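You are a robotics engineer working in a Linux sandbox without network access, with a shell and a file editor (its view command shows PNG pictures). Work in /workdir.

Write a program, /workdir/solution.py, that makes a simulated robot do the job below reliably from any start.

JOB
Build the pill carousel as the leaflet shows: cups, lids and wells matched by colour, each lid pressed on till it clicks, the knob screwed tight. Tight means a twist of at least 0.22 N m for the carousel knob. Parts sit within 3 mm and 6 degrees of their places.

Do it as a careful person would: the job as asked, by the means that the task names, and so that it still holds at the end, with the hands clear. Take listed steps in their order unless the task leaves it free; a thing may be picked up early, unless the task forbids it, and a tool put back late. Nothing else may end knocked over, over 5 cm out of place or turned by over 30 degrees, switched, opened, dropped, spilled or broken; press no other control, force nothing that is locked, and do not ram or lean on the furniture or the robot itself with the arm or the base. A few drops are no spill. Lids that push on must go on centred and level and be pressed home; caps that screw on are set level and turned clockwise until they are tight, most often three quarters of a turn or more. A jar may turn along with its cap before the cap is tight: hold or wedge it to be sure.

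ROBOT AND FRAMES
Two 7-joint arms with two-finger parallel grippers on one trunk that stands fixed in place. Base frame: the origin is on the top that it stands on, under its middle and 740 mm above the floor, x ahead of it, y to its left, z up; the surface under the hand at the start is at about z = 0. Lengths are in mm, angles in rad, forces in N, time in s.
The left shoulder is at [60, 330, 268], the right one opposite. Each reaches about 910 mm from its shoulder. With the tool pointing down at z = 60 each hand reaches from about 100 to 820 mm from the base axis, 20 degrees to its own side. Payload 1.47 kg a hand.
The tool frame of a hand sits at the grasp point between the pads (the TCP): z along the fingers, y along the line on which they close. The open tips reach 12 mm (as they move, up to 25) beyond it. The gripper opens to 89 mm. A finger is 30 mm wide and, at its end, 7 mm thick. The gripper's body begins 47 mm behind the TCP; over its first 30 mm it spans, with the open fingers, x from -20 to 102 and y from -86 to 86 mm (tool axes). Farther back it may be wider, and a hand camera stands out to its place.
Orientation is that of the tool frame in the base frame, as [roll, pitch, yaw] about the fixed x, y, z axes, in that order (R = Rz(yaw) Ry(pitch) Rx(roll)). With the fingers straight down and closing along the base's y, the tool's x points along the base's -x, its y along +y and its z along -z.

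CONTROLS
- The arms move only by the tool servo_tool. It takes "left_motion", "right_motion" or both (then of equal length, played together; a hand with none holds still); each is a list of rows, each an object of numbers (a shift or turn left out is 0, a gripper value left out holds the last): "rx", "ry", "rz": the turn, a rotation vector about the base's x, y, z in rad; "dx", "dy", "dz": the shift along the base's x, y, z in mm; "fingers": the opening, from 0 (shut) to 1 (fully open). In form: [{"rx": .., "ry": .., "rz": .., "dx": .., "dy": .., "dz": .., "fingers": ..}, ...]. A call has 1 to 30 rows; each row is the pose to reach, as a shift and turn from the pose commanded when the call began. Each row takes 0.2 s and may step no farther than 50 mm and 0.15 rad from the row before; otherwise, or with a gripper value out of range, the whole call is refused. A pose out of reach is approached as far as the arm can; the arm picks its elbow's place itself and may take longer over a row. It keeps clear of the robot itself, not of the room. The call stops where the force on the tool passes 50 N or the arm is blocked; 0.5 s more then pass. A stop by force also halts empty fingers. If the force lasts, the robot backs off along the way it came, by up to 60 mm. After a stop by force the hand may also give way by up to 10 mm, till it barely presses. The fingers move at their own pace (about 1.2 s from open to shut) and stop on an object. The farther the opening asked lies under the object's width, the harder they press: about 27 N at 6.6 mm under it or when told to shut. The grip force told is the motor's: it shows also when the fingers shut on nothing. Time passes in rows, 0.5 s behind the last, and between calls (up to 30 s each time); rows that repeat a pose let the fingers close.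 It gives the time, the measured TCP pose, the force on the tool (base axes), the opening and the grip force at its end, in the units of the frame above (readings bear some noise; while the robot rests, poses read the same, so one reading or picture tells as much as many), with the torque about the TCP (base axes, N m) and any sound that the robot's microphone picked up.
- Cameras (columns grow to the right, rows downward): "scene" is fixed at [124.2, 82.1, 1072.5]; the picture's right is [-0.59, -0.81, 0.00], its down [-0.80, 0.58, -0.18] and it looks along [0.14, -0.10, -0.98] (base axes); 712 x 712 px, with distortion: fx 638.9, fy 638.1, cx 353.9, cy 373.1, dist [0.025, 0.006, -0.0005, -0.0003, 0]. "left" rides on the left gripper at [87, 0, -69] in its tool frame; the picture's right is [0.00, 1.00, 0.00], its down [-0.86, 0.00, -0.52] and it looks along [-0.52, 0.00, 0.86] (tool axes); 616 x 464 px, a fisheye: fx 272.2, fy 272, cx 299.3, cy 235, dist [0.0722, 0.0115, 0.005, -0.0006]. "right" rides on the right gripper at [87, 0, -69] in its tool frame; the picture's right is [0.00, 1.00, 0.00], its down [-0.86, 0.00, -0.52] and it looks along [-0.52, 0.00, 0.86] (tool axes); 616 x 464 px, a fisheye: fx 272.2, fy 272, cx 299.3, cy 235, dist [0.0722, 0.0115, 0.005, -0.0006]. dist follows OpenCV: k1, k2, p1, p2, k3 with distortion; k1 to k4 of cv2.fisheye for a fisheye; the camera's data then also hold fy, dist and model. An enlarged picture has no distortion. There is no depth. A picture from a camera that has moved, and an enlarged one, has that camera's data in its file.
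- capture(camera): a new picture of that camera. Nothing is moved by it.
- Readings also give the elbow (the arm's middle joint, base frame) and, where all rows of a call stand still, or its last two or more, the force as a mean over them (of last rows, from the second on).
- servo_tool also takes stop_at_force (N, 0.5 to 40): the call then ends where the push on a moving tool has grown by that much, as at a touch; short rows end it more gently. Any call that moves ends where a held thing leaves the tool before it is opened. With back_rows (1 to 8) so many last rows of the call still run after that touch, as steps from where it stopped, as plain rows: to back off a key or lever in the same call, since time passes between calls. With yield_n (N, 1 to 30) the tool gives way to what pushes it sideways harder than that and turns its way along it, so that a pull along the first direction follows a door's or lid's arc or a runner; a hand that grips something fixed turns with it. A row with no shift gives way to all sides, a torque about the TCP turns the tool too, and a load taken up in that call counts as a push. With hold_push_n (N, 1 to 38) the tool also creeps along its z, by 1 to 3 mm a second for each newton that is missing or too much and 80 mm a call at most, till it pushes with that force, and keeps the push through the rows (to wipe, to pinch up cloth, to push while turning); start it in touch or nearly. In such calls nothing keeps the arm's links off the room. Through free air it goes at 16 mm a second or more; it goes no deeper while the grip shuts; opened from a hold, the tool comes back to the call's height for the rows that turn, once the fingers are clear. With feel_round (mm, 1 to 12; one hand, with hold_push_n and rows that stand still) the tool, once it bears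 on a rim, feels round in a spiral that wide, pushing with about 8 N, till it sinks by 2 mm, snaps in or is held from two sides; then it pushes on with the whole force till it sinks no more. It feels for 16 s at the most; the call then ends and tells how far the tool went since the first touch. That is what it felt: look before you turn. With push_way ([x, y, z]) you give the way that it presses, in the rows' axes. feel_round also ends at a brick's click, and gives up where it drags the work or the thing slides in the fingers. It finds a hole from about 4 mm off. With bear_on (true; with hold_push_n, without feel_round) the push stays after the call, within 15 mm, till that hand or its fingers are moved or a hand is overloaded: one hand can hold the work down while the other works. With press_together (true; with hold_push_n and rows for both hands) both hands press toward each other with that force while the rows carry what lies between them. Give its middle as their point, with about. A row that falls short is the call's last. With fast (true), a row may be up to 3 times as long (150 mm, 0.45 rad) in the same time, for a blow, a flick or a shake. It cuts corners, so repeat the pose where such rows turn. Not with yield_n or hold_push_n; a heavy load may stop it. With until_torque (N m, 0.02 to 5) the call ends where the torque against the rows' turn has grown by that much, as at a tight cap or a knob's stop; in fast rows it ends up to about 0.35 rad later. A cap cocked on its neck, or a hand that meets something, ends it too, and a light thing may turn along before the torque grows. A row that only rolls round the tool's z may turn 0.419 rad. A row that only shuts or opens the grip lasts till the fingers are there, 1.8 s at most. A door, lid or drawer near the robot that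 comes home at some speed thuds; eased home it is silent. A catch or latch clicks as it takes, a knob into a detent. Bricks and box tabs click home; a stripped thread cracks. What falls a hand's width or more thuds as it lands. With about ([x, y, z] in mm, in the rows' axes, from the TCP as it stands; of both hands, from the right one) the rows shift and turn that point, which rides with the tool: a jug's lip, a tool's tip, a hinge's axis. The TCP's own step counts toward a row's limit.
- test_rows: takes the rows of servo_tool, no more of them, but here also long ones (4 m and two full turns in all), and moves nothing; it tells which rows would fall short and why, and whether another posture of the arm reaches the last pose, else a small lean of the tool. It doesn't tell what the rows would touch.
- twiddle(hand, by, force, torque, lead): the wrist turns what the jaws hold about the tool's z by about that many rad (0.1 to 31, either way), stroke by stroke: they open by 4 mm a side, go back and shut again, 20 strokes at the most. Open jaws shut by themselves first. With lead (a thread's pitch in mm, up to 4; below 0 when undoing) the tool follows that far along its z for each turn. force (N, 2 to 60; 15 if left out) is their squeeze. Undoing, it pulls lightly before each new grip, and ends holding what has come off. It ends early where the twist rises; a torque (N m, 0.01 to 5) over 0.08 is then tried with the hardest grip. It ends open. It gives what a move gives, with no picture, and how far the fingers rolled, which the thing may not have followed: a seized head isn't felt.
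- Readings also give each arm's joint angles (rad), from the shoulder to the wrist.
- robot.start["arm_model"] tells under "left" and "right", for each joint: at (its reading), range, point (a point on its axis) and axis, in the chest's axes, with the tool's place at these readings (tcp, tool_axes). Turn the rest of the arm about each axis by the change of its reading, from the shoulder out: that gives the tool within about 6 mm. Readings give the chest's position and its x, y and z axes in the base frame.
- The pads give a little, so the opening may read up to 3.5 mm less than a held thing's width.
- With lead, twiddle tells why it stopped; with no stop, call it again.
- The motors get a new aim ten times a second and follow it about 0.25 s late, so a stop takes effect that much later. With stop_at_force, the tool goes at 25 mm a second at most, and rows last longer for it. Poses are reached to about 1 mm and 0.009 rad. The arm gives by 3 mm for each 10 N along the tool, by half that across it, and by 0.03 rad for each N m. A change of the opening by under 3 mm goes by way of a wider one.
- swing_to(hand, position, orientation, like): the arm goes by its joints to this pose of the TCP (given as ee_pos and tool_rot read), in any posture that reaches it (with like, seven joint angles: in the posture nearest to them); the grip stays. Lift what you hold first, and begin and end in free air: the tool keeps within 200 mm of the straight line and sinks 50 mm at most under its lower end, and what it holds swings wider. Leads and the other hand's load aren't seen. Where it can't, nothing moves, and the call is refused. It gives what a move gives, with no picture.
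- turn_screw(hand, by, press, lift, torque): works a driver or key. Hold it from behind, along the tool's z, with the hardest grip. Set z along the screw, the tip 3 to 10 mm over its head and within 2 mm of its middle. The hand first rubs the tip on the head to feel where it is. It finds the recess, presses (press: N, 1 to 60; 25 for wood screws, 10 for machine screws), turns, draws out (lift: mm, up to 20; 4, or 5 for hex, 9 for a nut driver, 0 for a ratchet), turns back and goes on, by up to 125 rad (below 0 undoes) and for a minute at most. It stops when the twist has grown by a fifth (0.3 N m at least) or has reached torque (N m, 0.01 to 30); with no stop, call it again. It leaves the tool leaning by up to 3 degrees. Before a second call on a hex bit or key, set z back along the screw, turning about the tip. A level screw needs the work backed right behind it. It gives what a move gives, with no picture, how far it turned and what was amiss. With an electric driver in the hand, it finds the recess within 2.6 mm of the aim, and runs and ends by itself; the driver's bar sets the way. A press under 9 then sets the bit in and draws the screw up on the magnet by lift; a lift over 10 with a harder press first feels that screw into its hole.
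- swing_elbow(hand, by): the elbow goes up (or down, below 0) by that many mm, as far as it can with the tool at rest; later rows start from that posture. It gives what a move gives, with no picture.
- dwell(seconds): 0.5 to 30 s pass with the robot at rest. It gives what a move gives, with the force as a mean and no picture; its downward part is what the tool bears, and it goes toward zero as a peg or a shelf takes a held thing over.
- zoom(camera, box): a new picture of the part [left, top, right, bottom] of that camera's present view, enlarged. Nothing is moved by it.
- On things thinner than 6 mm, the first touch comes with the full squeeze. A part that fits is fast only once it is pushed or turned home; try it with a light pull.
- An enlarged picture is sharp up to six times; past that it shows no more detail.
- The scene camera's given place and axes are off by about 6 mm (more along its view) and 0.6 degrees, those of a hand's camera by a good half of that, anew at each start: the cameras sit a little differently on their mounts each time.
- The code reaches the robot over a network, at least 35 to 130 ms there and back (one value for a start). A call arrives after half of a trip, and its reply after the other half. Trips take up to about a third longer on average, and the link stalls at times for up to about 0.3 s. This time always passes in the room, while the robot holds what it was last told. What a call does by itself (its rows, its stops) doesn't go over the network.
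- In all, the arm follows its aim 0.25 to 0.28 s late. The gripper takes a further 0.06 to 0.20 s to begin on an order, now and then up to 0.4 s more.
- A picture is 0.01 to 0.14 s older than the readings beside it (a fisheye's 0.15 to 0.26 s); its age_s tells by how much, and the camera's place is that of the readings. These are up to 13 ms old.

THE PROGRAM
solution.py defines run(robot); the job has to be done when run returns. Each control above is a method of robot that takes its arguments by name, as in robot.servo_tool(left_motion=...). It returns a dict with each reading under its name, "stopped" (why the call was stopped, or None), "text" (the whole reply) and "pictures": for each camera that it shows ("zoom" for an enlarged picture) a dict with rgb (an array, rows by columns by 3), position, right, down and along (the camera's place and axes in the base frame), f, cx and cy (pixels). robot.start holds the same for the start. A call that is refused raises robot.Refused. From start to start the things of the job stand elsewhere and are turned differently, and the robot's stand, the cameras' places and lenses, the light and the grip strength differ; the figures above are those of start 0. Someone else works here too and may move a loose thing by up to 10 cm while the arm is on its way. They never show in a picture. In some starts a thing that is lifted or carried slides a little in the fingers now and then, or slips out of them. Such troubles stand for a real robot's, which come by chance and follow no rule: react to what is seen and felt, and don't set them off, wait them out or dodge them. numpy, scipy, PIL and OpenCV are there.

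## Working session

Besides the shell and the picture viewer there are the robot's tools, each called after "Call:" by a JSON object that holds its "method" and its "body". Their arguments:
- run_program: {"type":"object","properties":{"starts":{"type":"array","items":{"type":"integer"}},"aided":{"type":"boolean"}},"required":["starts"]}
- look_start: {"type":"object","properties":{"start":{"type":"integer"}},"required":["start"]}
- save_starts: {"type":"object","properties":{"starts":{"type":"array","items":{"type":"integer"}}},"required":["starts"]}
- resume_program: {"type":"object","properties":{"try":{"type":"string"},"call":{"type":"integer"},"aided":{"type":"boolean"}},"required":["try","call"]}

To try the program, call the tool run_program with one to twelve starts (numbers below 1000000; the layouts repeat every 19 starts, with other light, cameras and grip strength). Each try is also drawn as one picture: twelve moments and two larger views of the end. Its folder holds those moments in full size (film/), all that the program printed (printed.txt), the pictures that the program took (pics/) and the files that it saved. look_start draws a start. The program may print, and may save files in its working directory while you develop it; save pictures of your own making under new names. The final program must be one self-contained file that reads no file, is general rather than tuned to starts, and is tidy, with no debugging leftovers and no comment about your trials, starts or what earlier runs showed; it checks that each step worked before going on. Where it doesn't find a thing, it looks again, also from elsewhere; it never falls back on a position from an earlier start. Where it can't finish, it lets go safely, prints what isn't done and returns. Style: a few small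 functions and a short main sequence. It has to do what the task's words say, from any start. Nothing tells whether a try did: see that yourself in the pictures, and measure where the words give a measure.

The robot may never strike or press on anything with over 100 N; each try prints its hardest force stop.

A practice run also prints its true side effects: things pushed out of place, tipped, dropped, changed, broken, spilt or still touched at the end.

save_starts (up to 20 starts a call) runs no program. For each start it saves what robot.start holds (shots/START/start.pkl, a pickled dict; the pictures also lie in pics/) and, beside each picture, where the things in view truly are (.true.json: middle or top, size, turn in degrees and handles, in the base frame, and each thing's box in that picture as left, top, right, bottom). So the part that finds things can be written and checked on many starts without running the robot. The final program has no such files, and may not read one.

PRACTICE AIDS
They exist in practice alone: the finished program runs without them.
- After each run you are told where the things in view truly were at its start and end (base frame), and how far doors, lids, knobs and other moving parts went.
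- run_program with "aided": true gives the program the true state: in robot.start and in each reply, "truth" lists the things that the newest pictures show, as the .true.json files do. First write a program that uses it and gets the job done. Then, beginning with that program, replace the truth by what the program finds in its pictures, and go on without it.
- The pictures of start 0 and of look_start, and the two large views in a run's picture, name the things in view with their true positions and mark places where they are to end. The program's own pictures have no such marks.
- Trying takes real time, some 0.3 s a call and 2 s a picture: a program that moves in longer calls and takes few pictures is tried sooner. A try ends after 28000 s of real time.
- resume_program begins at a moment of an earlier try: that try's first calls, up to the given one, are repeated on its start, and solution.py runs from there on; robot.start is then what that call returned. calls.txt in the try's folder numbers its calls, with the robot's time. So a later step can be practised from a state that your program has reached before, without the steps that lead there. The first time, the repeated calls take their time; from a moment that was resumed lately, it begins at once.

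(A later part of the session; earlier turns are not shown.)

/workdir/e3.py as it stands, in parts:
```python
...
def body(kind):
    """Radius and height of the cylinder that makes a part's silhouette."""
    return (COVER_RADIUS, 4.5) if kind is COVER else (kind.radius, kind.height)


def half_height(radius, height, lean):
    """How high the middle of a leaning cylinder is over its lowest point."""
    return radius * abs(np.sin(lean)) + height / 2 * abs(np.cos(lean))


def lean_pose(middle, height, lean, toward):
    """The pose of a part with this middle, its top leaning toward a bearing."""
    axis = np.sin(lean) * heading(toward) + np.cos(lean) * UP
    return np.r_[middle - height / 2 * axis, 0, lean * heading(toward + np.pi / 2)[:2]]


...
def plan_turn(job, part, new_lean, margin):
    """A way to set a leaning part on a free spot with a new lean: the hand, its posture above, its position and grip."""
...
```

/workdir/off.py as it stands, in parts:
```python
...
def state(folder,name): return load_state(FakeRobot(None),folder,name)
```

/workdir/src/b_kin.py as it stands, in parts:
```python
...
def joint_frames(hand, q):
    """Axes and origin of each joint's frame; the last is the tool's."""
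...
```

```bash
cd /workdir; cat src/h_steps.py src/k_knob.py src/m_main.py src/z_exp.py
```

```text
# ---------------------------------------------------------------- looking round

def look_round(hand):
    """Whole pictures from high over this arm's side of the table, the last from its resting place."""
    views = []
    for inward, reach, look in (1.0, TUCKED[0], np.pi), (0.2, 420, 1.6):
        way = hand.side * inward
        if hand.visit(hand.shoulder * (1, 1, 0) + reach * heading(way) + TUCKED[1] * UP, way - hand.side * look):
            views.append(hand.look())
    hand.retire()
    return views + [hand.look()]


def look_elsewhere(hand):
    """Whole pictures from some places, picked at random, over this arm's side of the table."""
    views = []
    for inward, reach, look in hand.job.random.uniform((-0.6, 300, -np.pi), (1.4, 480, np.pi), (6, 3)):
        if hand.visit(hand.shoulder * (1, 1, 0) + reach * heading(hand.side * inward) + 290 * UP, look):
            views.append(hand.look())
    return views


def look_at_base(hand, base):
    """Close views of the base from several sides and heights, and whole pictures from the higher ones."""
    close, whole = [], []
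    for turn, aside, height in (0, 50, 250), (1.6, -50, HOVER), (-1.0, -50, HOVER), (-2.4, 50, 220):
        yaw = bearing(hand.shoulder - base.pose[:3]) + turn
        inward = heading(bearing(hand.shoulder - base.pose[:3]))
        if any(hand.visit(base.pose[:3] + aside * heading(yaw + np.pi / 2) + nearer * inward + height * UP, yaw)
               for nearer in (0, 50, 100)):
            close.append(hand.look(base.pose[:3] + DISC_TOP * UP, 115))
            whole += [hand.look()] if height > HOVER else []
    return close, whole


def spot_base(job, views):
    """Puts the base where these whole pictures show its outline best."""
    points = grid((50, job.room.right), (job.room.back, 500), 3)
    job.base.pose[:3] = points.reshape(-1, 3)[ring_evidence(views, points, BASE_RADIUS, DISC_TOP).argmax()]


def map_table(job, views, clutter=()):
    """Finds the loose parts, outside of the clutter that is known, and the clutter in these whole pictures."""
    for part in job.loose:
        part.pose = None
    find_parts(views, job.loose, [*job.base.cylinders(), *clutter], job.table_grid())
    job.room = Room(views, [job.base, *job.loose])


def survey(job):
    """Finds the base, calibrates both cameras on it, and maps the table."""
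    views = [hand.first_view for hand in job.hands]
    for hand in job.hands:
        hand.choose_rest()
    for hand in job.hands:
        views += look_round(hand)
    job.room = Room(views, [])
    spot_base(job, views)
    map_table(job, views)
    for hand in job.hands:
        for _ in range(3):
            close, whole = look_at_base(hand, job.base)
            if calibrate(hand, close, job.base):
                break
            spot_base(job, look_round(hand))
        else:
            raise Trouble(f'the {hand.name} camera does not find the base')
        views += whole
    map_table(job, views)
    for hand in job.hands * 2:
        if any(part.pose is None for part in job.parts):
            views += look_elsewhere(hand)
            map_table(job, views)
    job.log += [dump(view, 'survey') for view in views]  #DBG
    print('  found', ' '.join(f'{p.colour[:2]}{p.kind.name[0]}:' + (f'{p.merit:.2f}' if p.pose is not None else 'NONE') for p in job.loose))  #DBG


# ---------------------------------------------------------------- taking a part

YAWS = np.radians(np.arange(0, 360, 10))
SWIVELS = 0, 0.4, -0.4, 0.8, -0.8, 1.2, -1.2
OVER_PARTS = 60   # finger tips at this height clear every loose part


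def grasp_pose(kind, foot, yaw, tilt):
    """The tool's pose that grips a part standing on this foot."""
    axes = pointing_down(yaw, tilt)
    tips = foot + (kind.tips + 15 * abs(np.sin(tilt))) * UP + 18 * axes[:, 2] * (1, 1, 0)
    return tips - FINGER_TIP * axes[:, 2], axes


def way_down(hand, part, position, axes):
    """The cheapest clear way down to a pose of the tool at a part: its cost and the posture above; None if there is none."""
    best = None
    for swivel in SWIVELS:
        if best and best[0] < 6 * abs(swivel) - ROOMY + 2:
            break
        low, high = (posture(hand, np.r_[position[:2], z], axes, swivel) for z in (position[2], HOVER))
        if low is not None and high is not None:
            room = min(hand.clearance(q, 2 * part.kind.radius + 14, part) for q in (low, (low + high) / 2, high))
            cost = 6 * abs(swivel) + 0.5 * abs(high[6]) - room + hand.job.random.uniform(0, 2 * hand.job.failures)
            if room > 1.5 and (best is None or cost < best[0]):
                best = cost, high
    return best


def approaches(hand, part, pose, tilt):
    """The clear ways down to a part that stands in this pose, by the index of their yaw."""
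    ways = [way_down(hand, part, *grasp_pose(part.kind, pose[:3], yaw, tilt)) for yaw in YAWS + pose[3]]
    return {index: way for index, way in enumerate(ways) if way}


def plan_carry(job, part, goals, tilt=0.0):
    """The cheapest carry with this tilt to one of these poses: its cost, the hand, the posture to start from, the pose."""
    plans = []
    for hand in job.hands:
        takes = approaches(hand, part, part.pose, tilt)
        effort = np.linalg.norm(part.pose[:3] - hand.shoulder) / 100 + 2 * hand.resting
        for goal in goals if takes else ():
            puts = approaches(hand, part, goal, tilt)
            plans += [(takes[a][0] + puts[b][0] + effort, hand, takes[a][1], goal) for a, b in product(takes, puts)
                      if a == b or part.kind is not COVER or goal[2] == 0]
    return min(plans, key=lambda plan: plan[0], default=None)


def free_spots(job, part):
    """Poses on the table with room round them and in easy reach, the nearest to the part first."""
    points = grid((180, job.room.right), (520, job.base.pose[1] + 420), 25).reshape(-1, 3)
    radius = max(r for _, _, r, _ in Part(part.kind, part.colour, np.zeros(6)).cylinders())
    spots = [point for point in points if min(np.linalg.norm(point[:2] - hand.shoulder[:2]) for hand in job.hands) > 270
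             and min(job.room.clearance(np.array([[*point[:2], z, radius]]), part) for z in (5, 60)) > 32]
    here = job.base.pose[:3] if part.pose is None else part.pose[:3]
    return [np.r_[spot, 0, 0, 0] for spot in sorted(spots, key=lambda spot: np.linalg.norm(spot - here))]


def choose_carry(job, part):
    """Hand, posture and goal for the next carry: to its seat if a hand can do that upright, else to a free spot."""
    seat = job.base.seat(part)
    best = plan_carry(job, part, [seat])
    if best is None or best[0] > 0:
        spots = [spot for spot in free_spots(job, part)[:24:6] if plan_carry(job, replace(part, pose=spot), [seat])]
        for tilt in 0, -0.25, 0.25, -0.45, 0.45, -0.6, 0.6, -0.75, 0.75:
            plan, penalty = plan_carry(job, part, spots, tilt), 6 + 10 * abs(tilt)
            if plan and (best is None or plan[0] + penalty < best[0]):
                best = plan[0] + penalty, *plan[1:]
            if best and best[0] < 0:
                break
    if best is None:
        raise Trouble(f'no hand can reach {part}')
    return best[1:]


def sight(hand, part, radius):
    """Measures a part's pose anew from close by."""
    view = hand.look(part.pose[:3] + part.kind.height * UP / 2, radius)
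    hand.job.log.append(dump(view, 'take', part, part.pose))  #DBG
    part.pose = part.locate(view)
    if part.pose is None:
        raise Trouble(f'{part} is not where it was')
    return view


def pick_up(hand, part, position, foot, tilt):
    """Lowers the open fingers to a position, grips and lifts; the part is to stand on this foot with this tilt of the tool."""
    for over in part.kind.height - part.kind.tips + 4, 0:
        if hand.move(position + over * UP, step=4, stop_at_force=5)['stopped']:
            raise Trouble(f'the fingers met something on the way down to {part}')
    hand.move(gap=0)
    hand.held, hand.grip = part, np.r_[(foot - hand.position) @ hand.axes * (1, 0, 1), part.pose[3] - hand.yaw, tilt]
    print(f'{hand.job.reply["time"]:.0f} take', part, hand.name, part.pose, getattr(part, 'note', ''), 'tilt %.2f' % np.arcsin(hand.axes[2, 0]), 'gap', hand.gap, 'grip', (foot - hand.position) @ hand.axes)  #DBG
    part.pose = None
    hand.check_held()
    hand.lift()


def take(job, part):
    """Picks an upright part up; gives the hand, and the pose to bring it to: its seat or, at first, a free spot."""
    hand, above, goal = choose_carry(job, part)
    hand.travel(above)
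    if part.kind is COVER:
        view = sight(hand, part, 105)
        part.pose[3] = part.notch(view, part.pose)
        hand, above, goal = choose_carry(job, part)
        hand.travel(above)
    axes = hand.commanded[1]
    yaw, tilt = bearing(-axes[:, 0]), np.arcsin(axes[2, 0])
    position, _ = grasp_pose(part.kind, part.pose[:3], yaw, tilt)
    hand.move(position + (OVER_PARTS - part.kind.tips) * UP, gap=2 * part.kind.radius + 14, step=20, pause=2)
    sight(hand, part, 40)
    pick_up(hand, part, grasp_pose(part.kind, part.pose[:3], yaw, tilt)[0], part.pose[:3], tilt)
    return hand, goal


def postures_over(hand, part, grip, goal):
    """The postures from which a part in this grip can be lowered to a pose, best first."""
    yaws = [goal[3] - grip[3]] if part.kind is COVER and goal[2] > 0 else YAWS
    ways = [way_down(hand, part, goal[:3] - axes @ grip[:3], axes) for axes in (pointing_down(yaw, grip[4]) for yaw in yaws)]
    return [q for _, q in sorted(filter(None, ways), key=lambda way: way[0] + 0.5 * abs(way[1][6] - hand.joints[6]))][:6]


def let_go(hand):
    hand.held = None
    hand.move(gap=hand.gap + 13, pause=2)
    hand.lift()


def set_down(hand, spots):
    """Sets the held part on the first of these free spots of the table that the hand can reach."""
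    part = hand.held
    spot, postures = next(((spot, ways) for spot in spots if (ways := postures_over(hand, part, hand.grip, spot))), (None, []))
    hand.travel(*postures)
    position = spot[:3] - hand.axes @ hand.grip[:3]
    hand.move(position + 20 * UP)
    hand.move(position - 8 * UP, step=2, stop_at_force=3)
    part.pose = np.r_[spot[:3], hand.yaw + hand.grip[3], 0, 0]
    let_go(hand)


def empty_hands(job):
    """Raises the hands; what one still holds is set down on the table."""
    for hand in job.hands:
        if hand.held:
            hand.lift()
            set_down(hand, free_spots(job, hand.held)[::3])
        elif hand.position[2] < HOVER - 5:
            let_go(hand)


# ---------------------------------------------------------------- fitting a part

def look_for_base(job, hand):
    """Locates the base from where the hand is; gives the view."""
    for view in (hand.look(job.base.pose[:3] + 35 * UP, radius) for radius in (112, 260)):
        pose = job.base.locate(view)
        job.log.append(dump(view, 'base', None, job.base.pose, len(job.base.fitted)))  #DBG
        if pose is not None:
            job.base.pose = pose
            return view
    raise Trouble('the base is not in sight')


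def held_pose(hand):
    """The pose of the part in the hand, checked by sight."""
    part = hand.held
    expected = np.r_[hand.position + hand.axes @ hand.grip[:3], hand.yaw + hand.grip[3], 0, 0]
    view = hand.look(expected[:3] + part.kind.height * UP / 2, 100 if part.kind is COVER else 38)
    hand.job.log.append(dump(view, 'held', part, expected))  #DBG
    pose, share = fit_outline(view, part.outline(), expected, [0, 1, 2], (2, 1.5, 1.2, 1.2))
    print('     held %.2f' % share, (pose[:3] - expected[:3]) @ hand.axes)  #DBG
    if share < 0.45 or np.linalg.norm(pose - expected) > 3:
        raise Trouble(f'{part} has slid in the fingers')
    return np.r_[pose[:2], expected[2:]] if part.kind in (CUP, LID) else expected


def aim(job, hand):
    """Goes over the held part's seat and measures both; gives the tool's pose that has the part seated."""
    part, base = hand.held, job.base
    for _ in range(3):
        planned = base.seat(part)
        hand.travel(*postures_over(hand, part, hand.grip, planned))
        view = look_for_base(job, hand)
        seat = base.seat(part)
        if np.linalg.norm(seat[:2] - planned[:2]) < 10 and abs(wrap(seat[3] - planned[3])) < 0.1:
            break
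    if part.kind is LID:
        seat[:2] += fit_outline(view, outline(base.rim(part.colour)), base.pose, [0, 1], (1.5, 1))[0][:2] - base.pose[:2]
    print('     base', base.pose[[0, 1, 3]], base.note)  #DBG
    pose = held_pose(hand)
    turn = turn_z(wrap(seat[3] - pose[3]) * (part.kind is COVER))
    return seat[:3] - turn @ (pose[:3] - hand.position), pointing_down(bearing(-turn @ hand.axes[:, 0]))


def insert(job, hand):
    """Lowers the held part into or onto its seat; a lid is pressed till it clicks."""
    part, kind = hand.held, hand.held.kind
    position, axes = aim(job, hand)
    hand.move(position + (kind.entry - kind.seat + 15) * UP, axes, step=20)
    position, heard = position + kind.thread * UP, ''
    for beyond, force in [(6, 15), (10, 20), (14, 25)] if kind is LID else [(7, 4)] * 3:
        heard += hand.move(position - beyond * UP, step=2, stop_at_force=force)['text']
        print('     in', hand.position - position, hand.reading('wrist_force'), 'snap' in heard)  #DBG
        if hand.position[2] - position[2] > (1 if kind.thread else 1.5):
            heard += hand.move(pause=8, hold_push_n=10, feel_round=3)['text']
            print('     felt', hand.position - position, hand.reading('wrist_force'))  #DBG
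            position[:2] = hand.position[:2]
        elif kind is not LID or 'snap' in heard:
            return
    raise Trouble(f'{part} does not go home')


def check_seated(job, hand, part):
    """Looks whether the part that was let go sits in its place; if not, it counts as loose again."""
    view = look_for_base(job, hand)
    seat = job.base.seat(part)
    _, share = fit_outline(view, outline(job.base.rim(part.colour)), job.base.pose, [0, 1], (2, 1.2))
    twist = wrap(part.notch(view, seat) - seat[3]) if part.kind is COVER else 0
    print('     seated %.2f' % share, 'notch %.1f' % np.degrees(twist) if twist else '')  #DBG
    if share < 0.3 or abs(twist) > np.radians(3.5):
        job.base.fitted.remove(part)
        part.pose = seat
        raise Trouble(f'{part} does not sit right')


# ---------------------------------------------------------------- the knob

def hold_base(job, hand):
    """Presses the base's rim onto the table with the shut finger tips, between two wells; gives the way back."""
    plans = []
    for index, swivel, tilt in product(range(8), SWIVELS, (-0.65, -0.55, -0.8)):
        outward = heading(job.base.pose[3] + (index + 0.5) * np.pi / 4)
        axes = pointing_down(bearing(-outward), tilt)
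        touch = job.base.pose[:3] + 100 * outward + DISC_TOP * UP - axes @ (15, 0, FINGER_TIP)
        low, high = (posture(hand, touch - back * axes[:, 2], axes, swivel) for back in (0, 140))
        if low is not None and high is not None:
            room = min(hand.clearance(q, 0, job.base) for q in (low, (low + high) / 2, high))
            cost = 3 * abs(swivel) + 30 * abs(tilt + 0.65) + abs(low[4]) + abs(low[5] - 0.6) - room
            plans += [(cost, high)] * int(room > 4)
    hand.move(gap=0)
    hand.travel(*[high for _, high in sorted(plans, key=lambda plan: plan[0])][:8])
    away, along = hand.commanded[0], hand.commanded[1][:, 2]
    hand.move(away + 60 * along, step=20)
    for goal, must_touch in (away + 136 * along, False), (away + 136 * along - 8 * UP, True):
        if bool(hand.move(goal, step=4, stop_at_force=5)['stopped']) != must_touch:
            hand.move(away, step=20)
            raise Trouble(f'the {hand.name} hand does not find the rim of the base')
    hand.move(pause=8, hold_push_n=15, push_way=[0, 0, -1], bear_on=True)
    print('  holding', len(plans), np.arcsin(hand.axes[2, 0]), hand.position - (away + 140 * along), hand.reading('wrist_force'))  #DBG
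    return away


def twiddle(hand, angle, torque):
    """Screws the knob by up to this angle; gives how far the fingers rolled and whether the twist reached the torque."""
    rolled, way = 0, np.sign(angle)
    for _ in range(8):
        reply = hand.job.call('twiddle', hand=hand.name, by=way * min(abs(angle) - rolled, 31), force=20, torque=torque, lead=way * PITCH)
        hand.commanded = hand.position, hand.axes
        rolled += abs(reply['fingers rolled'])
        if reply['stopped'] or rolled > abs(angle) - 0.3:
            break
    return rolled, 'torque asked' in str(reply['stopped'])


def screw_tight(job, hand):
    """Turns the knob down the post till it is tight, while the other hand keeps the base from turning."""
    knob, turns = hand.held, 2 * np.pi * KNOB.thread / PITCH
    rest, hand.rest, away = hand.rest, hand.joints, None   # this hand stays while the other comes and goes
    try:
        with suppress(Trouble):
            away = hold_base(job, hand.other)
        hand.held = None
        rolled, reached = twiddle(hand, 1.35 * turns, 0.3)
        print('  rolled', rolled, reached, away is not None, hand.position)  #DBG
        if not reached or rolled < 0.7 * turns:
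            twiddle(hand, -rolled - 6, 1)
            hand.move(gap=0)
            hand.held = knob
            raise Trouble(f'{knob} does not run down its thread')
        twiddle(hand, 0.5, 0.42)
    finally:
        hand.rest = hand.joints
        if away is not None:
            hand.other.move(away, step=20)
        with suppress(Trouble):
            hand.other.retire()
        hand.rest = rest


# ---------------------------------------------------------------- the whole job

def fit(job, part):
    """Brings a part to its seat, beginning anew when something goes wrong."""
    job.failures = 0
    while part in job.loose:
        try:
            empty_hands(job)
            if job.failures in (3, 6):
                map_table(job, [view for hand in job.hands for view in look_round(hand) + look_elsewhere(hand)], job.room.core())
            if part.pose is None or part.fallen:
                recover(job, part)
            hand, goal = take(job, part)
            if goal[2] == 0:
                set_down(hand, [goal])
                hand, goal = take(job, part)
            insert(job, hand)
            if part.kind is KNOB:
                screw_tight(job, hand)
            job.base.fitted.append(part)
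            let_go(hand)
            if part.kind in (CUP, SLEEVE, COVER):
                check_seated(job, hand, part)
        except Trouble as trouble:
            print('AGAIN', trouble)  #DBG
            job.failures += 1
            if job.failures > 8:
                raise Trouble(f'{part} could not be fitted: {trouble}') from None


def stand_clear(job):
    """Lets go of everything and draws both hands back."""
    for step in [lambda: empty_hands(job)] * 2 + [hand.retire for hand in job.hands] * 2:
        with suppress(Trouble):
            step()


def run(robot):
    job = Job(robot)
    try:
        survey(job)
        for part in job.parts:
            fit(job, part)
    except Trouble as trouble:
        print(f'Stopped, as {trouble}. Not fitted:', ', '.join(map(str, job.loose)))
    stand_clear(job)
def dump(v, tag, part=None, pose=None, fitted=None):
    return dict(tag=tag, hand=v.hand.name, tcp=v.tcp, axes=v.axes, gap=v.gap, lens=v.lens, part=part and (part.kind.name, part.colour), pose=None if pose is None else pose.copy(), fitted=fitted)


def things_now(job):
    return job.base.pose.copy(), len(job.base.fitted), [None if p.pose is None else p.pose.copy() for p in job.parts], job.room.back, job.room.right, job.room.clutter


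def save_state(job, name):
    index = {id(p): k for k, p in enumerate(job.parts)}
    print('-- call', job.calls, 'state', name)
    pickle.dump(dict(calls=job.calls, reply={k: v for k, v in job.reply.items() if k != 'pictures'}, base=job.base.pose, fitted=[index[id(p)] for p in job.base.fitted], poses=[p.pose for p in job.parts],
                     room=(job.room.back, job.room.right, job.room.clutter),
                     hands=[(h.mount, h.white, h.rest, h.grip, h.commanded, h.held and index[id(h.held)]) for h in job.hands]), open(f'state_{name}.pkl', 'wb'))


def load_state(robot, folder, name):
    class Proxy:
        start = pickle.load(open(f'/workdir/runs/{folder}/views.pkl', 'rb'))['start']
        def __getattr__(self, what): return getattr(robot, what)
    job, S = Job(Proxy()), pickle.load(open(f'/workdir/runs/{folder}/state_{name}.pkl', 'rb'))
    job.reply, job.calls, job.base.pose, job.base.fitted, job.settled = S['reply'], S['calls'], S['base'], [job.parts[k] for k in S['fitted']], False
    for p, pose in zip(job.parts, S['poses']): p.pose = pose
    job.room.back, job.room.right, job.room.clutter = S['room']
    job.room.things = [job.base, *job.parts]
    for h, (h.mount, h.white, h.rest, h.grip, h.commanded, held) in zip(job.hands, S['hands']): h.held = None if held is None else job.parts[held]
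    return job


RESUME = None


def run(robot):
    t0 = time.time()
    job = load_state(robot, *RESUME) if RESUME else Job(robot)
    try:
        if not RESUME:
            survey(job)
        for part in job.loose:
            save_state(job, len(job.base.fitted))
            fit(job, part)
        save_state(job, 19)
    except Trouble as trouble:
        print('TROUBLE', trouble)
    finally:
        stand_clear(job)
        print('\n' * 3000 + 'END', job.reply['time'], time.time() - t0, len(job.base.fitted))
        pickle.dump(dict(start=job.robot.start, views=job.log, moves=job.moves, mounts={h.name: (h.mount, h.white) for h in job.hands}, base=job.base.pose), open('views.pkl', 'wb'))
```

```bash
cd /workdir; cat src/i_fall.py; cat mkexp.sh summ.sh ed.py off.py
```

```text
# ---------------------------------------------------------------- a part that has fallen or was moved

NEUTRALS = {'grey': (-9, 0.3), 'white': (-0.6, 9), 'black': (-9, -0.3)}   # their range of brightness against the table
AROUND = heading(np.arange(16) * np.pi / 8)


def body(kind):
    """Radius and height of the cylinder that makes a part's silhouette."""
    return (COVER_RADIUS, 4.5) if kind is COVER else (kind.radius, kind.height)


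def half_height(radius, height, lean):
    """How high the middle of a leaning cylinder is over its lowest point."""
    return radius * abs(np.sin(lean)) + height / 2 * abs(np.cos(lean))


def lean_pose(middle, height, lean, toward):
    """The pose of a part with this middle, its top leaning toward a bearing."""
    axis = np.sin(lean) * heading(toward) + np.cos(lean) * UP
    return np.r_[middle - height / 2 * axis, 0, lean * heading(toward + np.pi / 2)[:2]]


def silhouette(view, radius, height, pose, scale=1):
    """A cylinder in a view, as a mask."""
    pixels = scale * view.pixels(placed(np.vstack([radius * AROUND, radius * AROUND + height * UP]), pose))
    mask = np.zeros((scale * np.array(view.rgb.shape[:2])).astype(int), np.uint8)
    return cv2.fillConvexPoly(mask, cv2.convexHull((16 * pixels).clip(-1e6, 1e6).astype(np.int32)), 1, shift=4)


def likeness(job, view, part):
    """For each pixel: 1 where it looks like the part and no known thing explains that, -1 on bare table."""
    table, seen = view.table() > 0, (tint(view.rgb) - view.hand.white)[..., None, :]
    palette = np.array([SHADES[colour][:2] for colour in COLOURS] + [view.hand.table_tint - view.hand.white])
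    strength = ((seen * palette).sum(-1) / (palette ** 2).sum(-1)).clip(0.7, 1.2)
    nearest = np.linalg.norm(seen - strength[..., None] * palette, axis=-1).argmin(-1)
    own, alike = nearest == COLOURS.index('grey' if part.colour in NEUTRALS else part.colour), [part.colour]
    if part.colour in NEUTRALS:
        light = np.log((view.rgb.mean(-1) + 1) / view.table_light())
        own &= (light > NEUTRALS[part.colour][0]) & (light < NEUTRALS[part.colour][1])
        own |= (light < -1.3) & (part.kind is KNOB)
        alike = [] if part.kind is KNOB else NEUTRALS
    result = np.where(table, -1, np.where(own, 1, -0.3)) * view.unhidden
    for x, y, radius, top in (c for thing in job.room.things if thing is not part for c in thing.cylinders(alike)):
        if radius != BASE_RADIUS or part.colour == 'white':
            result[(silhouette(view, radius + 2, top + 1, np.r_[x, y, 0, 0, 0, 0]) > 0) & (own | (result > -1))] = 0
    return result.astype(np.float32)


def likely_places(job, views, part):
    """Points at which these whole pictures show a patch of the part's look and size, best first."""
    points, (radius, height) = job.table_grid()[::2, ::2], body(part.kind)
    size = np.sqrt(radius * max(radius, height / 2)) / 4   # in steps of the grid
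    allowed = np.ones(points.shape[:2], bool)
    for x, y, r, _ in [*job.room.core(), *FIXTURES]:
        allowed &= np.hypot(points[..., 0] - x, points[..., 1] - y) > r + 10
    images, places = [likeness(job, view, part) for view in views], []
    for level in 12, 40, 70:
        total, weights = 0, 0.3
        for view, image in zip(views, images):
            patch, seen = (view.sample(points + level * UP, layer) for layer in (image.clip(0), np.float32(image != 0)))
            inner, outer, seen = (cv2.GaussianBlur(layer, (0, 0), k * size) for layer, k in ((patch, 0.5), (patch, 2), (seen, 0.5)))
            weight = seen * (300 / np.linalg.norm(points - view.eye, axis=-1).clip(300)) ** 3
            total, weights = total + weight * (inner - outer) / (seen + 0.1), weights + weight
        over_base = np.linalg.norm(points - job.base.pose[:3], axis=-1) < BASE_RADIUS + radius
        places += peaks(total / weights * (allowed & (over_base | (level < 20))), points + level * UP, 0.12)
    print('  places', [(round(float(s), 2), p) for s, p in sorted(places, key=lambda place: -place[0])[:4]])  #DBG
    return [point for _, point in sorted(places, key=lambda place: -place[0])]


def views_round(job, place, radius):
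    """Enlarged pictures of a place from up to three sides."""
    views, taken = [], []
    for hand in sorted(job.hands, key=lambda hand: np.linalg.norm(place - hand.shoulder) + 150 * hand.resting):
        for yaw in hand.yaw + np.radians([0, 120, -120, 150, -150, 90, -90, 180, 60, -60, 30, -30]):
            if len(views) < 3 and all(abs(wrap(yaw - other)) > 1.4 for other in taken) and any(
                    hand.visit(place - back * heading(yaw) + (HOVER + 10) * UP - place[2] * UP / 2, yaw) for back in (60, 10, 120, -50)):
                views.append(hand.look(place, radius))
                taken.append(yaw)
    return views


def hollow_evidence(views, kind, pose):
    """How well the views show an opening in the end that this pose has on top: above 0 if they do, below if not."""
    shares, top = [], placed(kind.height * UP, pose)
    for view in views:
        if (view.eye - top) @ (top - pose[:3]) > 0.2 * kind.height * np.linalg.norm(view.eye - top):
            fitted, _ = fit_outline(view, outline([(0, 0, kind.height - 0.5, kind.radius, BOTH)]), pose, [0, 1], (2.5, 1.5))
            shares.append(fit_outline(view, outline([(0, 0, kind.height, kind.hollow[0], BOTH)]), fitted, [0, 1], (1.2, 1))[1])
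    print('     hollow', np.array(shares))  #DBG
    return np.mean(shares) - 0.25 if shares else 0


def fit_silhouette(job, views, part, place):
    """The part's pose in these close views of a place, standing, lying or anyhow; None if it is not there."""
    radius, height = body(part.kind)
    images = [cv2.resize(likeness(job, view, part), (view.rgb.shape[1] // 4, view.rgb.shape[0] // 4), interpolation=cv2.INTER_AREA)
              for view in views]

    def middle(x, y, lift, lean, toward):
        return np.array([x, y, lift + half_height(radius, height, lean)])

    def masks(values, more=0):
        pose = lean_pose(middle(*values), height + 2 * more, *values[3:])
        return [silhouette(view, radius + more, height + 2 * more, pose, 0.25) for view in views]

    def cost(values):
        return -sum(image[mask > 0].sum() * np.sum((view.eye - middle(*values)) ** 2) / view.lens['f'] ** 2
                    for view, image, mask in zip(views, images, masks(values)))

    reach = [(place[k] - 30 - radius / 3, place[k] + 30 + radius / 3) for k in (0, 1)]
    attitudes = [(1, (0, 0), (0, 0), (0, 0)), (0.93, (0, 70), (0, 0.7 if part.kind is COVER else np.pi / 2), (-4, 4))]
    attitudes += [(1, (0, 0), (np.pi / 2, np.pi / 2), (-2, 2))] * (part.kind is not COVER)
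    fits = [(weight, differential_evolution(cost, reach + bounds, seed=0, maxiter=60, tol=0.002, polish=False))
            for weight, *bounds in attitudes]
    values = min(fits, key=lambda fit: fit[0] * fit[1].fun)[1].x
    inside = np.mean([image[mask > 0].sum() / (np.count_nonzero(image[mask > 0]) + 20) for image, mask in zip(images, masks(values))])
    beside = np.mean([(image[wide > mask] > 0.5).sum() / ((wide > mask).sum() + 1) for image, mask, wide in zip(images, masks(values, 2), masks(values, 8))])
    print('  silhouette', part, len(views), values, [round(fit.fun) for _, fit in fits], 'inside %.2f beside %.2f' % (inside, beside))  #DBG
    if inside - beside < 0.35:
        return None
    poses = [lean_pose(middle(*values), height, lean, values[4]) for lean in (values[3], values[3] - np.pi)]
    if part.kind.hollow and part.kind.hollow[1] * np.subtract(*(hollow_evidence(views, part.kind, pose) for pose in poses)) < 0:
        return poses[1]
    return poses[0]


def inspect(job, part, place):
    """Looks at a place from all round; gives the part's pose there, or None."""
    views = views_round(job, place, 40 + body(part.kind)[0])
    job.log += [dict(dump(view, 'inspect', part, place), things=things_now(job)) for view in views]  #DBG
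    return fit_silhouette(job, views, part, place) if len(views) > 1 else None


def search(job, part):
    """Looks for a part, from where the hands are and then from elsewhere; gives its pose."""
    views, tried = [], []
    at_work = [(lambda hand: [hand.look()], hand) for hand in job.hands if not hand.resting]
    for look, hand in at_work + list(product((look_round, look_elsewhere), job.hands)):
        views += look(hand)
        job.log += [dict(dump(view, 'search', part), things=things_now(job)) for view in views if not hasattr(view, 'logged') and not setattr(view, 'logged', 1)]  #DBG
        for place in likely_places(job, views, part)[:4]:
            if all(np.linalg.norm((place - other)[:2]) > 25 for other in tried):
                tried.append(place)
                pose = inspect(job, part, place)
                if pose is not None:
                    return pose
    raise Trouble(f'{part} is not to be found')


def pinch(kind, axis, stances, margin):
    """The place for a part's middle, in the tool's axes, at which the pads cover most of its axis; None if too little.

    In each stance, a tilt of the tool and a lean of the part, the finger tips stay over the part's lowest point."""
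    x, z = np.mgrid[-20:21:2, 0:40:1][..., None]
    along = np.arange(-kind.height / 2, kind.height / 2)
    covered = ((abs(x + along * axis[0]) < 13) & (abs(z + along * axis[2] - 10) < 13)).sum(-1, keepdims=True).clip(0, 22)
    for (tilt, lean), least in zip(stances, (margin, 2)):
        lowest = half_height(kind.radius, kind.height, lean) - x * np.sin(tilt) - 15 * abs(np.sin(tilt)) - (FINGER_TIP - z) * np.cos(tilt)
        covered = covered * (lowest > least + 5 * (kind is COVER))
    best = (covered - 0.05 * np.hypot(x, z - 15)).argmax()
    return np.array([x.flat[best], 0, z.flat[best]]) if covered.flat[best] > 6 else None


def plan_turn(job, part, new_lean, margin):
    """A way to set a leaning part on a free spot with a new lean: the hand, its posture above, its position and grip."""
    axis = placed(UP, part.pose) - part.pose[:3]
    middle, lean = part.pose[:3] + part.kind.height / 2 * axis, np.arccos(axis[2].clip(-1, 1))
    sides = [(bearing(axis), 1), (bearing(-axis), -1)] if np.sin(lean) > 0.05 else product(YAWS[::2], (1, -1))
    plans = []
    for hand, (yaw, sign), tilt in product(job.hands, sides, np.arange(-0.7, 1.15, 0.1)):
        axes, new_tilt = pointing_down(yaw, tilt), tilt + sign * (new_lean - lean)
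        offset = pinch(part.kind, axis @ axes, [(tilt, lean), (new_tilt, new_lean)], margin)
        if offset is not None and -0.75 < new_tilt < 1.15 and (part.kind is not COVER or abs(new_tilt) < 0.15):
            way = way_down(hand, part, middle - axes @ offset, axes)
            foot = offset - half_height(part.kind.radius, part.kind.height, new_lean) * pointing_down(0, new_tilt)[2]
            if way:
                plans.append((way[0] + 4 * (tilt ** 2 + new_tilt ** 2), hand, way[1], middle - axes @ offset, np.r_[foot, 0, new_tilt]))
    spots = free_spots(job, part)[:30:10]
    return next((plan[1:] for plan in sorted(plans, key=lambda plan: plan[0])[:8]
                 if any(postures_over(plan[1], part, plan[4], spot) for spot in spots)), None)


def turn_over(job, part, leans):
    """Sets a leaning part on a free spot, with the first of these leans that a hand can give it."""
    plan = next(filter(None, (plan_turn(job, part, lean, margin) for lean in leans for margin in (2, 8, 14))), None)
    if plan is None:
        raise Trouble(f'no hand can reach {part} as it lies')
    hand, above, position, grip = plan
    spots = free_spots(job, part)
    hand.travel(above)
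    hand.move(position + OVER_PARTS * UP, gap=2 * part.kind.radius + 14, step=20, pause=2)
    pick_up(hand, part, position, position + hand.commanded[1] @ grip[:3], grip[4])
    set_down(hand, spots[:30:10] + spots)


def recover(job, part):
    """Finds a part that is not where it was, and stands it upright if it has fallen over."""
    for _ in range(5):
        seen = None if part.pose is None else inspect(job, part, part.pose[:3] + 15 * UP)
        part.fallen, part.pose = True, None
        part.pose = search(job, part) if seen is None else seen
        lean = np.linalg.norm(part.pose[4:])
        if lean == 0:
            part.fallen = False
            return
        quarters = round(lean / (np.pi / 2))
        turn_over(job, part, sorted({max(quarters - 1, 0) * np.pi / 2, quarters * np.pi / 2}))
    raise Trouble(f'{part} does not stand upright')


# usage: mkexp.sh folder state expfile
sh build.sh; echo "RESUME = ('$1', $2)" >> solution.py; [ -n "$3" ] && cat $3 >> solution.py; python -c "import ast;ast.parse(open('solution.py').read());print('ok')"
# usage: summ.sh RUNPREFIX
for d in $(ls -d runs/$1_start* | sort -V); do echo "== $d $(tail -1 $d/printed.txt)"; grep -E "AGAIN|TROUBLE|heard|search|rolled [0-9]|left the|Traceback|Error|holding|NONE" $d/printed.txt | cut -c1-170 | uniq -c | head -${2:-24}; done
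def sub(f,a,b,n=1):
    f='/workdir/src/'+f
    s=open(f).read(); assert s.count(a)>=1,(f,a); open(f,'w').write(s.replace(a,b) if n==0 else s.replace(a,b,n))
def between(f,a,b,new):
    f='/workdir/src/'+f
    s=open(f).read(); i=s.index(a); j=len(s) if b is None else s.index(b,i+1); open(f,'w').write(s[:i]+new+s[j:])
# offline helpers
import glob, types, pickle, numpy as np, geo
from PIL import Image
SRC=''.join(open(f).read() for f in sorted(glob.glob('/workdir/src/[a-y]_*.py')))
exec(compile(SRC,'all','exec'))
class FakeRobot:
    class Refused(Exception): pass
    def __init__(s,st): s.start=st
def load_run(path):
    D=pickle.load(open(path+'/views.pkl','rb')); job=Job(FakeRobot(D['start'])); H={h.name:h for h in job.hands}; V=[]
    for d in D['views']:
        v=View(H[d['hand']],d['lens']); v.tcp,v.axes,v.gap,v.tag=d['tcp'],d['axes'],d['gap'],d['tag']; V.append(v)
    return job,V
def save(ims,cols,name='v/a.png',scale=1):
    ims=[np.clip(i,0,255).astype(np.uint8) for i in ims]; h=max(i.shape[0] for i in ims); w=max(i.shape[1] for i in ims)
    M=np.zeros((h*((len(ims)+cols-1)//cols),w*cols,3),np.uint8)
    for k,i in enumerate(ims): M[k//cols*h:k//cols*h+i.shape[0],k%cols*w:k%cols*w+i.shape[1]]=i if i.ndim==3 else i[...,None]
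    Image.fromarray(cv2.resize(M,None,fx=scale,fy=scale,interpolation=cv2.INTER_AREA)).save(name)
def show_room(room):
    im=np.zeros((580,1000,3),np.uint8)
    for x,y,r,t in room.clutter: cv2.circle(im,(int((1000-y)/2),int((1000-x)/2)),4,[int(c) for c in cv2.applyColorMap(np.uint8([[t*0.85]]),cv2.COLORMAP_JET)[0,0,::-1]],-1)
    for x,y,r,t in [c for p in room.things for c in p.cylinders()]+FIXTURES: cv2.circle(im,(int((1000-y)/2),int((1000-x)/2)),int(r/2),(255,255,255),1)
    cv2.line(im,(int((1000-room.right)/2),0),(int((1000-room.right)/2),600),(255,255,255)); cv2.line(im,(0,int((1000-room.back)/2)),(1000,int((1000-room.back)/2)),(255,255,255))
    return im
class KinRobot(FakeRobot):
    def __init__(s,st): s.start=st; s.r=dict(st); s.log=[]
    def swing_to(s,hand,position,orientation,like):
        s.r=dict(s.r); s.r[hand+'_ee_pos']=position; s.r[hand+'_tool_rot']=orientation; s.r[hand+'_joint angles']=like; s.log.append((hand,np.round(position))); return s.r
    def dwell(s,seconds): return s.r
def calibrated(s):
    path,mounts,pose=pickle.load(open('cal.pkl','rb'))[s]; job,V=load_run(path)
    for h,m in zip(job.hands[::-1],mounts): h.mount=m
    base=Base(); base.pose=pose
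    return job,[h.first_view for h in job.hands]+[v for v in V if v.tag=='survey'],base
KINDS=dict(cup=CUP,lid=LID,sleeve=SLEEVE,cover=COVER,knob=KNOB)
def load_log(path):
    D=pickle.load(open(path+'/views.pkl','rb')); job=Job(FakeRobot(D['start'])); H={h.name:h for h in job.hands}; V=[]
    for n,(m,w) in D['mounts'].items(): H[n].mount,H[n].white=m,w
    job.base.pose=D['base']; job.D=D
    for d in D['views']:
        v=View(H[d['hand']],d['lens']); v.tcp,v.axes,v.gap,v.tag=d['tcp'],d['axes'],d['gap'],d['tag']; v.pose=d['pose']; v.fitted=d['fitted']
        v.part=d['part'] and Part(KINDS[d['part'][0]],d['part'][1]); V.append(v)
    return job,V
def draw(view,shape,pose,size=400,gain=1.5,reach=None):
    im=np.clip(view.lens['rgb']*gain,0,255).astype(np.uint8); k=size/max(im.shape[:2]); im=cv2.resize(im,None,fx=k,fy=k,interpolation=cv2.INTER_AREA if k<1 else cv2.INTER_CUBIC)
    points,outward,side=shape; here=placed(points,pose); facing=((placed(points+outward,pose)-here)*(here-view.eye)).sum(1)
    for p in view.pixels(here[facing*side>=0]):
        x,y=((p+0.5)*k-0.5).round().astype(int)
        if 0<=x<im.shape[1] and 0<=y<im.shape[0]: im[y,x]=(0,255,255)
    return im
exec(open('/workdir/src/z_exp.py').read().split('RESUME = None')[0])
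def state(folder,name): return load_state(FakeRobot(None),folder,name)
```

```bash
cd /workdir; ls runs | tail -30; ls runs/029_start27; cat runs/029_start27/printed.txt | grep -v '^$' | tail -40; cat exp.py | head -50
```

```text
014_start3
015_start3
016_start3
017_start3
018_start11
018_start12
018_start3
018_start4
019_start11
020_start11
021_start11
022_start11
023_start11
024_start11
025_start11
026_start11
027_start11
028_start11
029_start19
029_start20
029_start21
029_start22
029_start23
029_start24
029_start25
029_start26
029_start27
029_start28
029_start29
029_start30
calls.txt
film
film.png
pics
printed.txt
solution.py
state_0.pkl
state_1.pkl
state_2.pkl
views.pkl
   > 379.7 swing_to head pan, tilt: [-0.216, 1.061]
   > 380.8 dwell head pan, tilt: [-0.216, 1.061]
   > 383.8 swing_to head pan, tilt: [-0.216, 1.061]
   > 386.6 swing_to head pan, tilt: [-0.216, 1.061]
   > 387.7 dwell head pan, tilt: [-0.216, 1.061]
   > 390.6 swing_to head pan, tilt: [-0.216, 1.061]
   > 391.7 dwell head pan, tilt: [-0.216, 1.061]
   > 394.4 swing_to head pan, tilt: [-0.216, 1.061]
   > 395.5 dwell head pan, tilt: [-0.216, 1.061]
   > 398.6 swing_to head pan, tilt: [-0.216, 1.061]
   > 399.7 dwell head pan, tilt: [-0.216, 1.061]
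   > 403.4 swing_to head pan, tilt: [-0.216, 1.061]
   > 404.6 dwell head pan, tilt: [-0.216, 1.061]
   > 409.1 swing_to head pan, tilt: [-0.216, 1.061]
   > 410.2 dwell head pan, tilt: [-0.216, 1.061]
   > 412.2 swing_to head pan, tilt: [-0.216, 1.061]
   > 413.3 dwell head pan, tilt: [-0.216, 1.061]
   > 416.3 swing_to head pan, tilt: [-0.216, 1.061]
   > 417.4 dwell head pan, tilt: [-0.216, 1.061]
   > 419.7 swing_to head pan, tilt: [-0.216, 1.061]
   > 420.8 dwell head pan, tilt: [-0.216, 1.061]
   > 435.6 swing_to head pan, tilt: [-0.216, 1.061]
   > 438.4 swing_to head pan, tilt: [-0.216, 1.061]
   > 439.5 dwell head pan, tilt: [-0.216, 1.061]
   > 442.9 swing_to head pan, tilt: [-0.216, 1.061]
   > 444.1 dwell head pan, tilt: [-0.216, 1.061]
   > 446.9 swing_to head pan, tilt: [-0.216, 1.061]
   > 448.1 dwell head pan, tilt: [-0.216, 1.061]
   > 451.5 swing_to head pan, tilt: [-0.216, 1.061]
   > 452.6 dwell head pan, tilt: [-0.216, 1.061]
   > 455.4 swing_to head pan, tilt: [-0.216, 1.061]
   > 456.5 dwell head pan, tilt: [-0.216, 1.061]
   > 459.3 swing_to head pan, tilt: [-0.216, 1.061]
   > 460.4 dwell head pan, tilt: [-0.216, 1.061]
  search found the orange cup [466.  54.   0.   0.   0.   0.] 7 0.1929633136186294
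AGAIN no hand can reach the orange cup
AGAIN no hand can reach the orange cup
AGAIN no hand can reach the orange cup
TROUBLE the orange cup could not be fitted: no hand can reach the orange cup
END 460.4 810.3952090740204 2
def shot(b,h,P,rad):
    c=b.robot.capture(camera=h)['pictures'][h]
    u=project(c,np.array(P,float)); s=c['f']*rad/np.linalg.norm(np.array(P)-c['position'])
    return b.robot.zoom(camera=h,box=[max(0,int(u[0]-s)),max(0,int(u[1]-s)),min(616,int(u[0]+s)),min(464,int(u[1]+s))])['pictures']['zoom']
def swing(b,h,pos,yaw,sw=0.):
    d=np.array(pos)-SH[h]; az=np.arctan2(d[1],d[0]); q7=SG[h]*((az+sw-yaw)%(2*np.pi)-np.pi); q7=np.clip(q7,-3,3)
    qs=ik(h,np.array(pos,float),down(yaw).as_matrix(),q7); q=min(qs,key=lambda q:abs(q[2])+abs(q[0]-SG[h]*az))
    try:
        r=b.call('swing_to',hand=h,position=[float(x) for x in pos],orientation=down(yaw).as_euler('xyz').tolist(),like=q.tolist())
        if sw: print('swing',q,np.array(r[h+'_joint angles']),r['time'],r['stopped'])
        return True
    except b.robot.Refused as e: print('refused',pos,yaw,q,e)
def at(b,h,xy,z,yaw,**k): return b.move(h,[xy[0],xy[1],z],down(yaw),**k)
def pick(b,h,xy,z,yaw,w,top=160,sw=0):
    swing(b,h,[xy[0],xy[1],top],yaw,sw); at(b,h,xy,z+30,yaw,f=w+14,hold=3); at(b,h,xy,z,yaw,hold=1,step=10)
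    b.move(h,f=0,tag='grip'); at(b,h,xy,top,yaw)
def roll(b,h,a,step=0.4,**k):
    n=int(np.ceil(abs(a)/step)); z=b.rot(h).as_matrix()[:,2]
    return b.call('servo_tool',**{h+'_motion':[dict(zip(('rx','ry','rz'),(z*a*i/n).tolist())) for i in range(1,n+1)]},**k)
def run(robot):
    b=B(robot); h='right'
    c=np.array([277.4,-39.4]); K="right joints allow a turn about the tool's z of"
    at(b,h,c,125,b.rot(h).as_euler('xyz')[2]+np.pi,hold=1)
    for s in range(6):
        a=-2.6-b.r['right_joint angles'][6]
        roll(b,h,a); print(np.array(b.r['right_joint angles']),b.r['time'],b.r['right_tool_rot'])
        b.move(h,f=0,tag='grip'); b.move(h,hold=4,hold_push_n=5,tag='push')
        for i in range(4):
            r=roll(b,h,1.25,step=0.25,hold_push_n=5,until_torque=0.15); b.show(h,'roll')
            if r['stopped']: break
        if r['stopped']: break
        b.move(h,f=50)
    print(np.array(b.r['right_joint angles']))
    shot(b,h,b.pos(h)-[0,0,25],45)
```

View /workdir/start0/pics/000_scene.png

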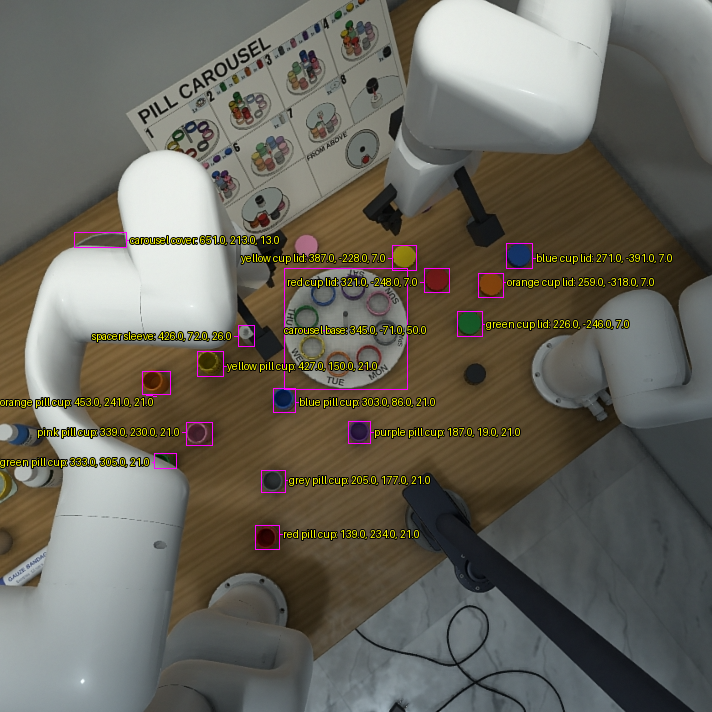

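```bash
cd /workdir; export OMP_NUM_THREADS=1; cat > t10.py <<'E'
from off import *
import sys
job=state(sys.argv[1],0)
rng=np.random.default_rng(0)
for k in (0,8,16,18):
    part=job.parts[k]; home=part.pose.copy(); r,h=body(part.kind)
    for lean,new in ((np.pi/2,0),(np.pi,np.pi/2)):
        for toward in np.arange(0,6.2,np.pi/2) if lean<2 else [0]:
            part.pose=lean_pose(np.r_[home[:2],half_height(r,h,lean)],h,lean,toward)
            t=time.time(); res=None
            for margin in (2,8,14):
                res=plan_turn(job,part,new,margin)
                if res: break
            print(part,home[:2],'lean %.1f toward %.1f'%(lean,toward), None if res is None else (res[0].name,margin,'tilt %.2f'%np.arcsin(joint_frames(res[0],res[1])[-1][0][2,0]),res[2],res[3]),'%.1fs'%(time.time()-t))
    part.pose=home
E
python t10.py 029_start19; cat runs/029_start19/printed.txt | grep -- "-- call"
```

```text
the green cup [334. 304.] lean 1.6 toward 0.0 ('left', 2, 'tilt -0.50', array([341.67, 304.  ,  31.04]), array([-18.43,   0.  ,  26.07,   0.  ,   1.07])) 1.5s
the green cup [334. 304.] lean 1.6 toward 1.6 None 1.3s
the green cup [334. 304.] lean 1.6 toward 3.1 None 0.9s
the green cup [334. 304.] lean 1.6 toward 4.7 ('left', 2, 'tilt -0.50', array([334.  , 296.33,  31.04]), array([-18.43,   0.  ,  26.07,   0.  ,   1.07])) 1.6s
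the green cup [334. 304.] lean 3.1 toward 0.0 ('right', 2, 'tilt 0.90', array([331.69, 290.89,  31.57]), array([10.57,  0.  , 30.32,  0.  , -0.67])) 3.5s
the green lid [ 228. -244.] lean 1.6 toward 0.0 ('right', 2, 'tilt -0.60', array([ 249.76, -244.  ,   30.86]), array([-17.36,   0.  ,  24.67,   0.  ,   0.97])) 0.8s
the green lid [ 228. -244.] lean 1.6 toward 1.6 ('right', 2, 'tilt -0.60', array([ 228.  , -222.24,   30.86]), array([-17.36,   0.  ,  24.67,   0.  ,   0.97])) 0.8s
the green lid [ 228. -244.] lean 1.6 toward 3.1 None 0.8s
the green lid [ 228. -244.] lean 1.6 toward 4.7 None 0.7s
the green lid [ 228. -244.] lean 3.1 toward 0.0 ('left', 2, 'tilt 0.90', array([ 229.83, -233.6 ,   30.2 ]), array([ 0.62,  0.  , 38.9 ,  0.  , -0.67])) 2.3s
the white sleeve [426.  72.] lean 1.6 toward 0.0 ('left', 2, 'tilt -0.60', array([436.21,  72.  ,  30.46]), array([-19.46,   0.  ,  35.68,   0.  ,   0.97])) 1.2s
the white sleeve [426.  72.] lean 1.6 toward 1.6 ('right', 2, 'tilt -0.60', array([426.  ,  82.21,  30.46]), array([-19.46,   0.  ,  35.68,   0.  ,   0.97])) 1.1s
the white sleeve [426.  72.] lean 1.6 toward 3.1 None 1.1s
the white sleeve [426.  72.] lean 1.6 toward 4.7 ('right', 2, 'tilt 0.90', array([426.  ,  57.25,  28.81]), array([12.16,  0.  , 42.37,  0.  , -0.67])) 1.3s
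the white sleeve [426.  72.] lean 3.1 toward 0.0 ('left', 2, 'tilt -0.70', array([439.14,  60.97,  49.47]), array([-7.18,  0.  , 36.73,  0.  ,  0.87])) 5.2s
the black knob [ 152. -196.] lean 1.6 toward 0.0 ('left', 2, 'tilt 0.90', array([ 172.04, -196.  ,   30.05]), array([ 8.53,  0.  , 32.22,  0.  , -0.67])) 1.2s
the black knob [ 152. -196.] lean 1.6 toward 1.6 ('right', 2, 'tilt -0.60', array([ 152.  , -178.06,   32.29]), array([-14.67,   0.  ,  28.93,   0.  ,   0.97])) 1.0s
the black knob [ 152. -196.] lean 1.6 toward 3.1 None 0.9s
the black knob [ 152. -196.] lean 1.6 toward 4.7 None 1.1s
the black knob [ 152. -196.] lean 3.1 toward 0.0 ('right', 2, 'tilt -0.60', array([ 157.95, -185.69,   31.44]), array([-11.78,   0.  ,  33.43,   0.  ,   0.97])) 3.9s
-- call 49 state 0
-- call 67 state 1
-- call 85 state 2
-- call 103 state 3
-- call 134 state 4
-- call 152 state 5
-- call 188 state 6
-- call 206 state 7
-- call 224 state 8
-- call 240 state 9
-- call 257 state 10
-- call 290 state 11
-- call 306 state 12
-- call 322 state 13
-- call 338 state 14
-- call 354 state 15
-- call 370 state 16
-- call 390 state 17
-- call 417 state 18
-- call 459 state 19
```

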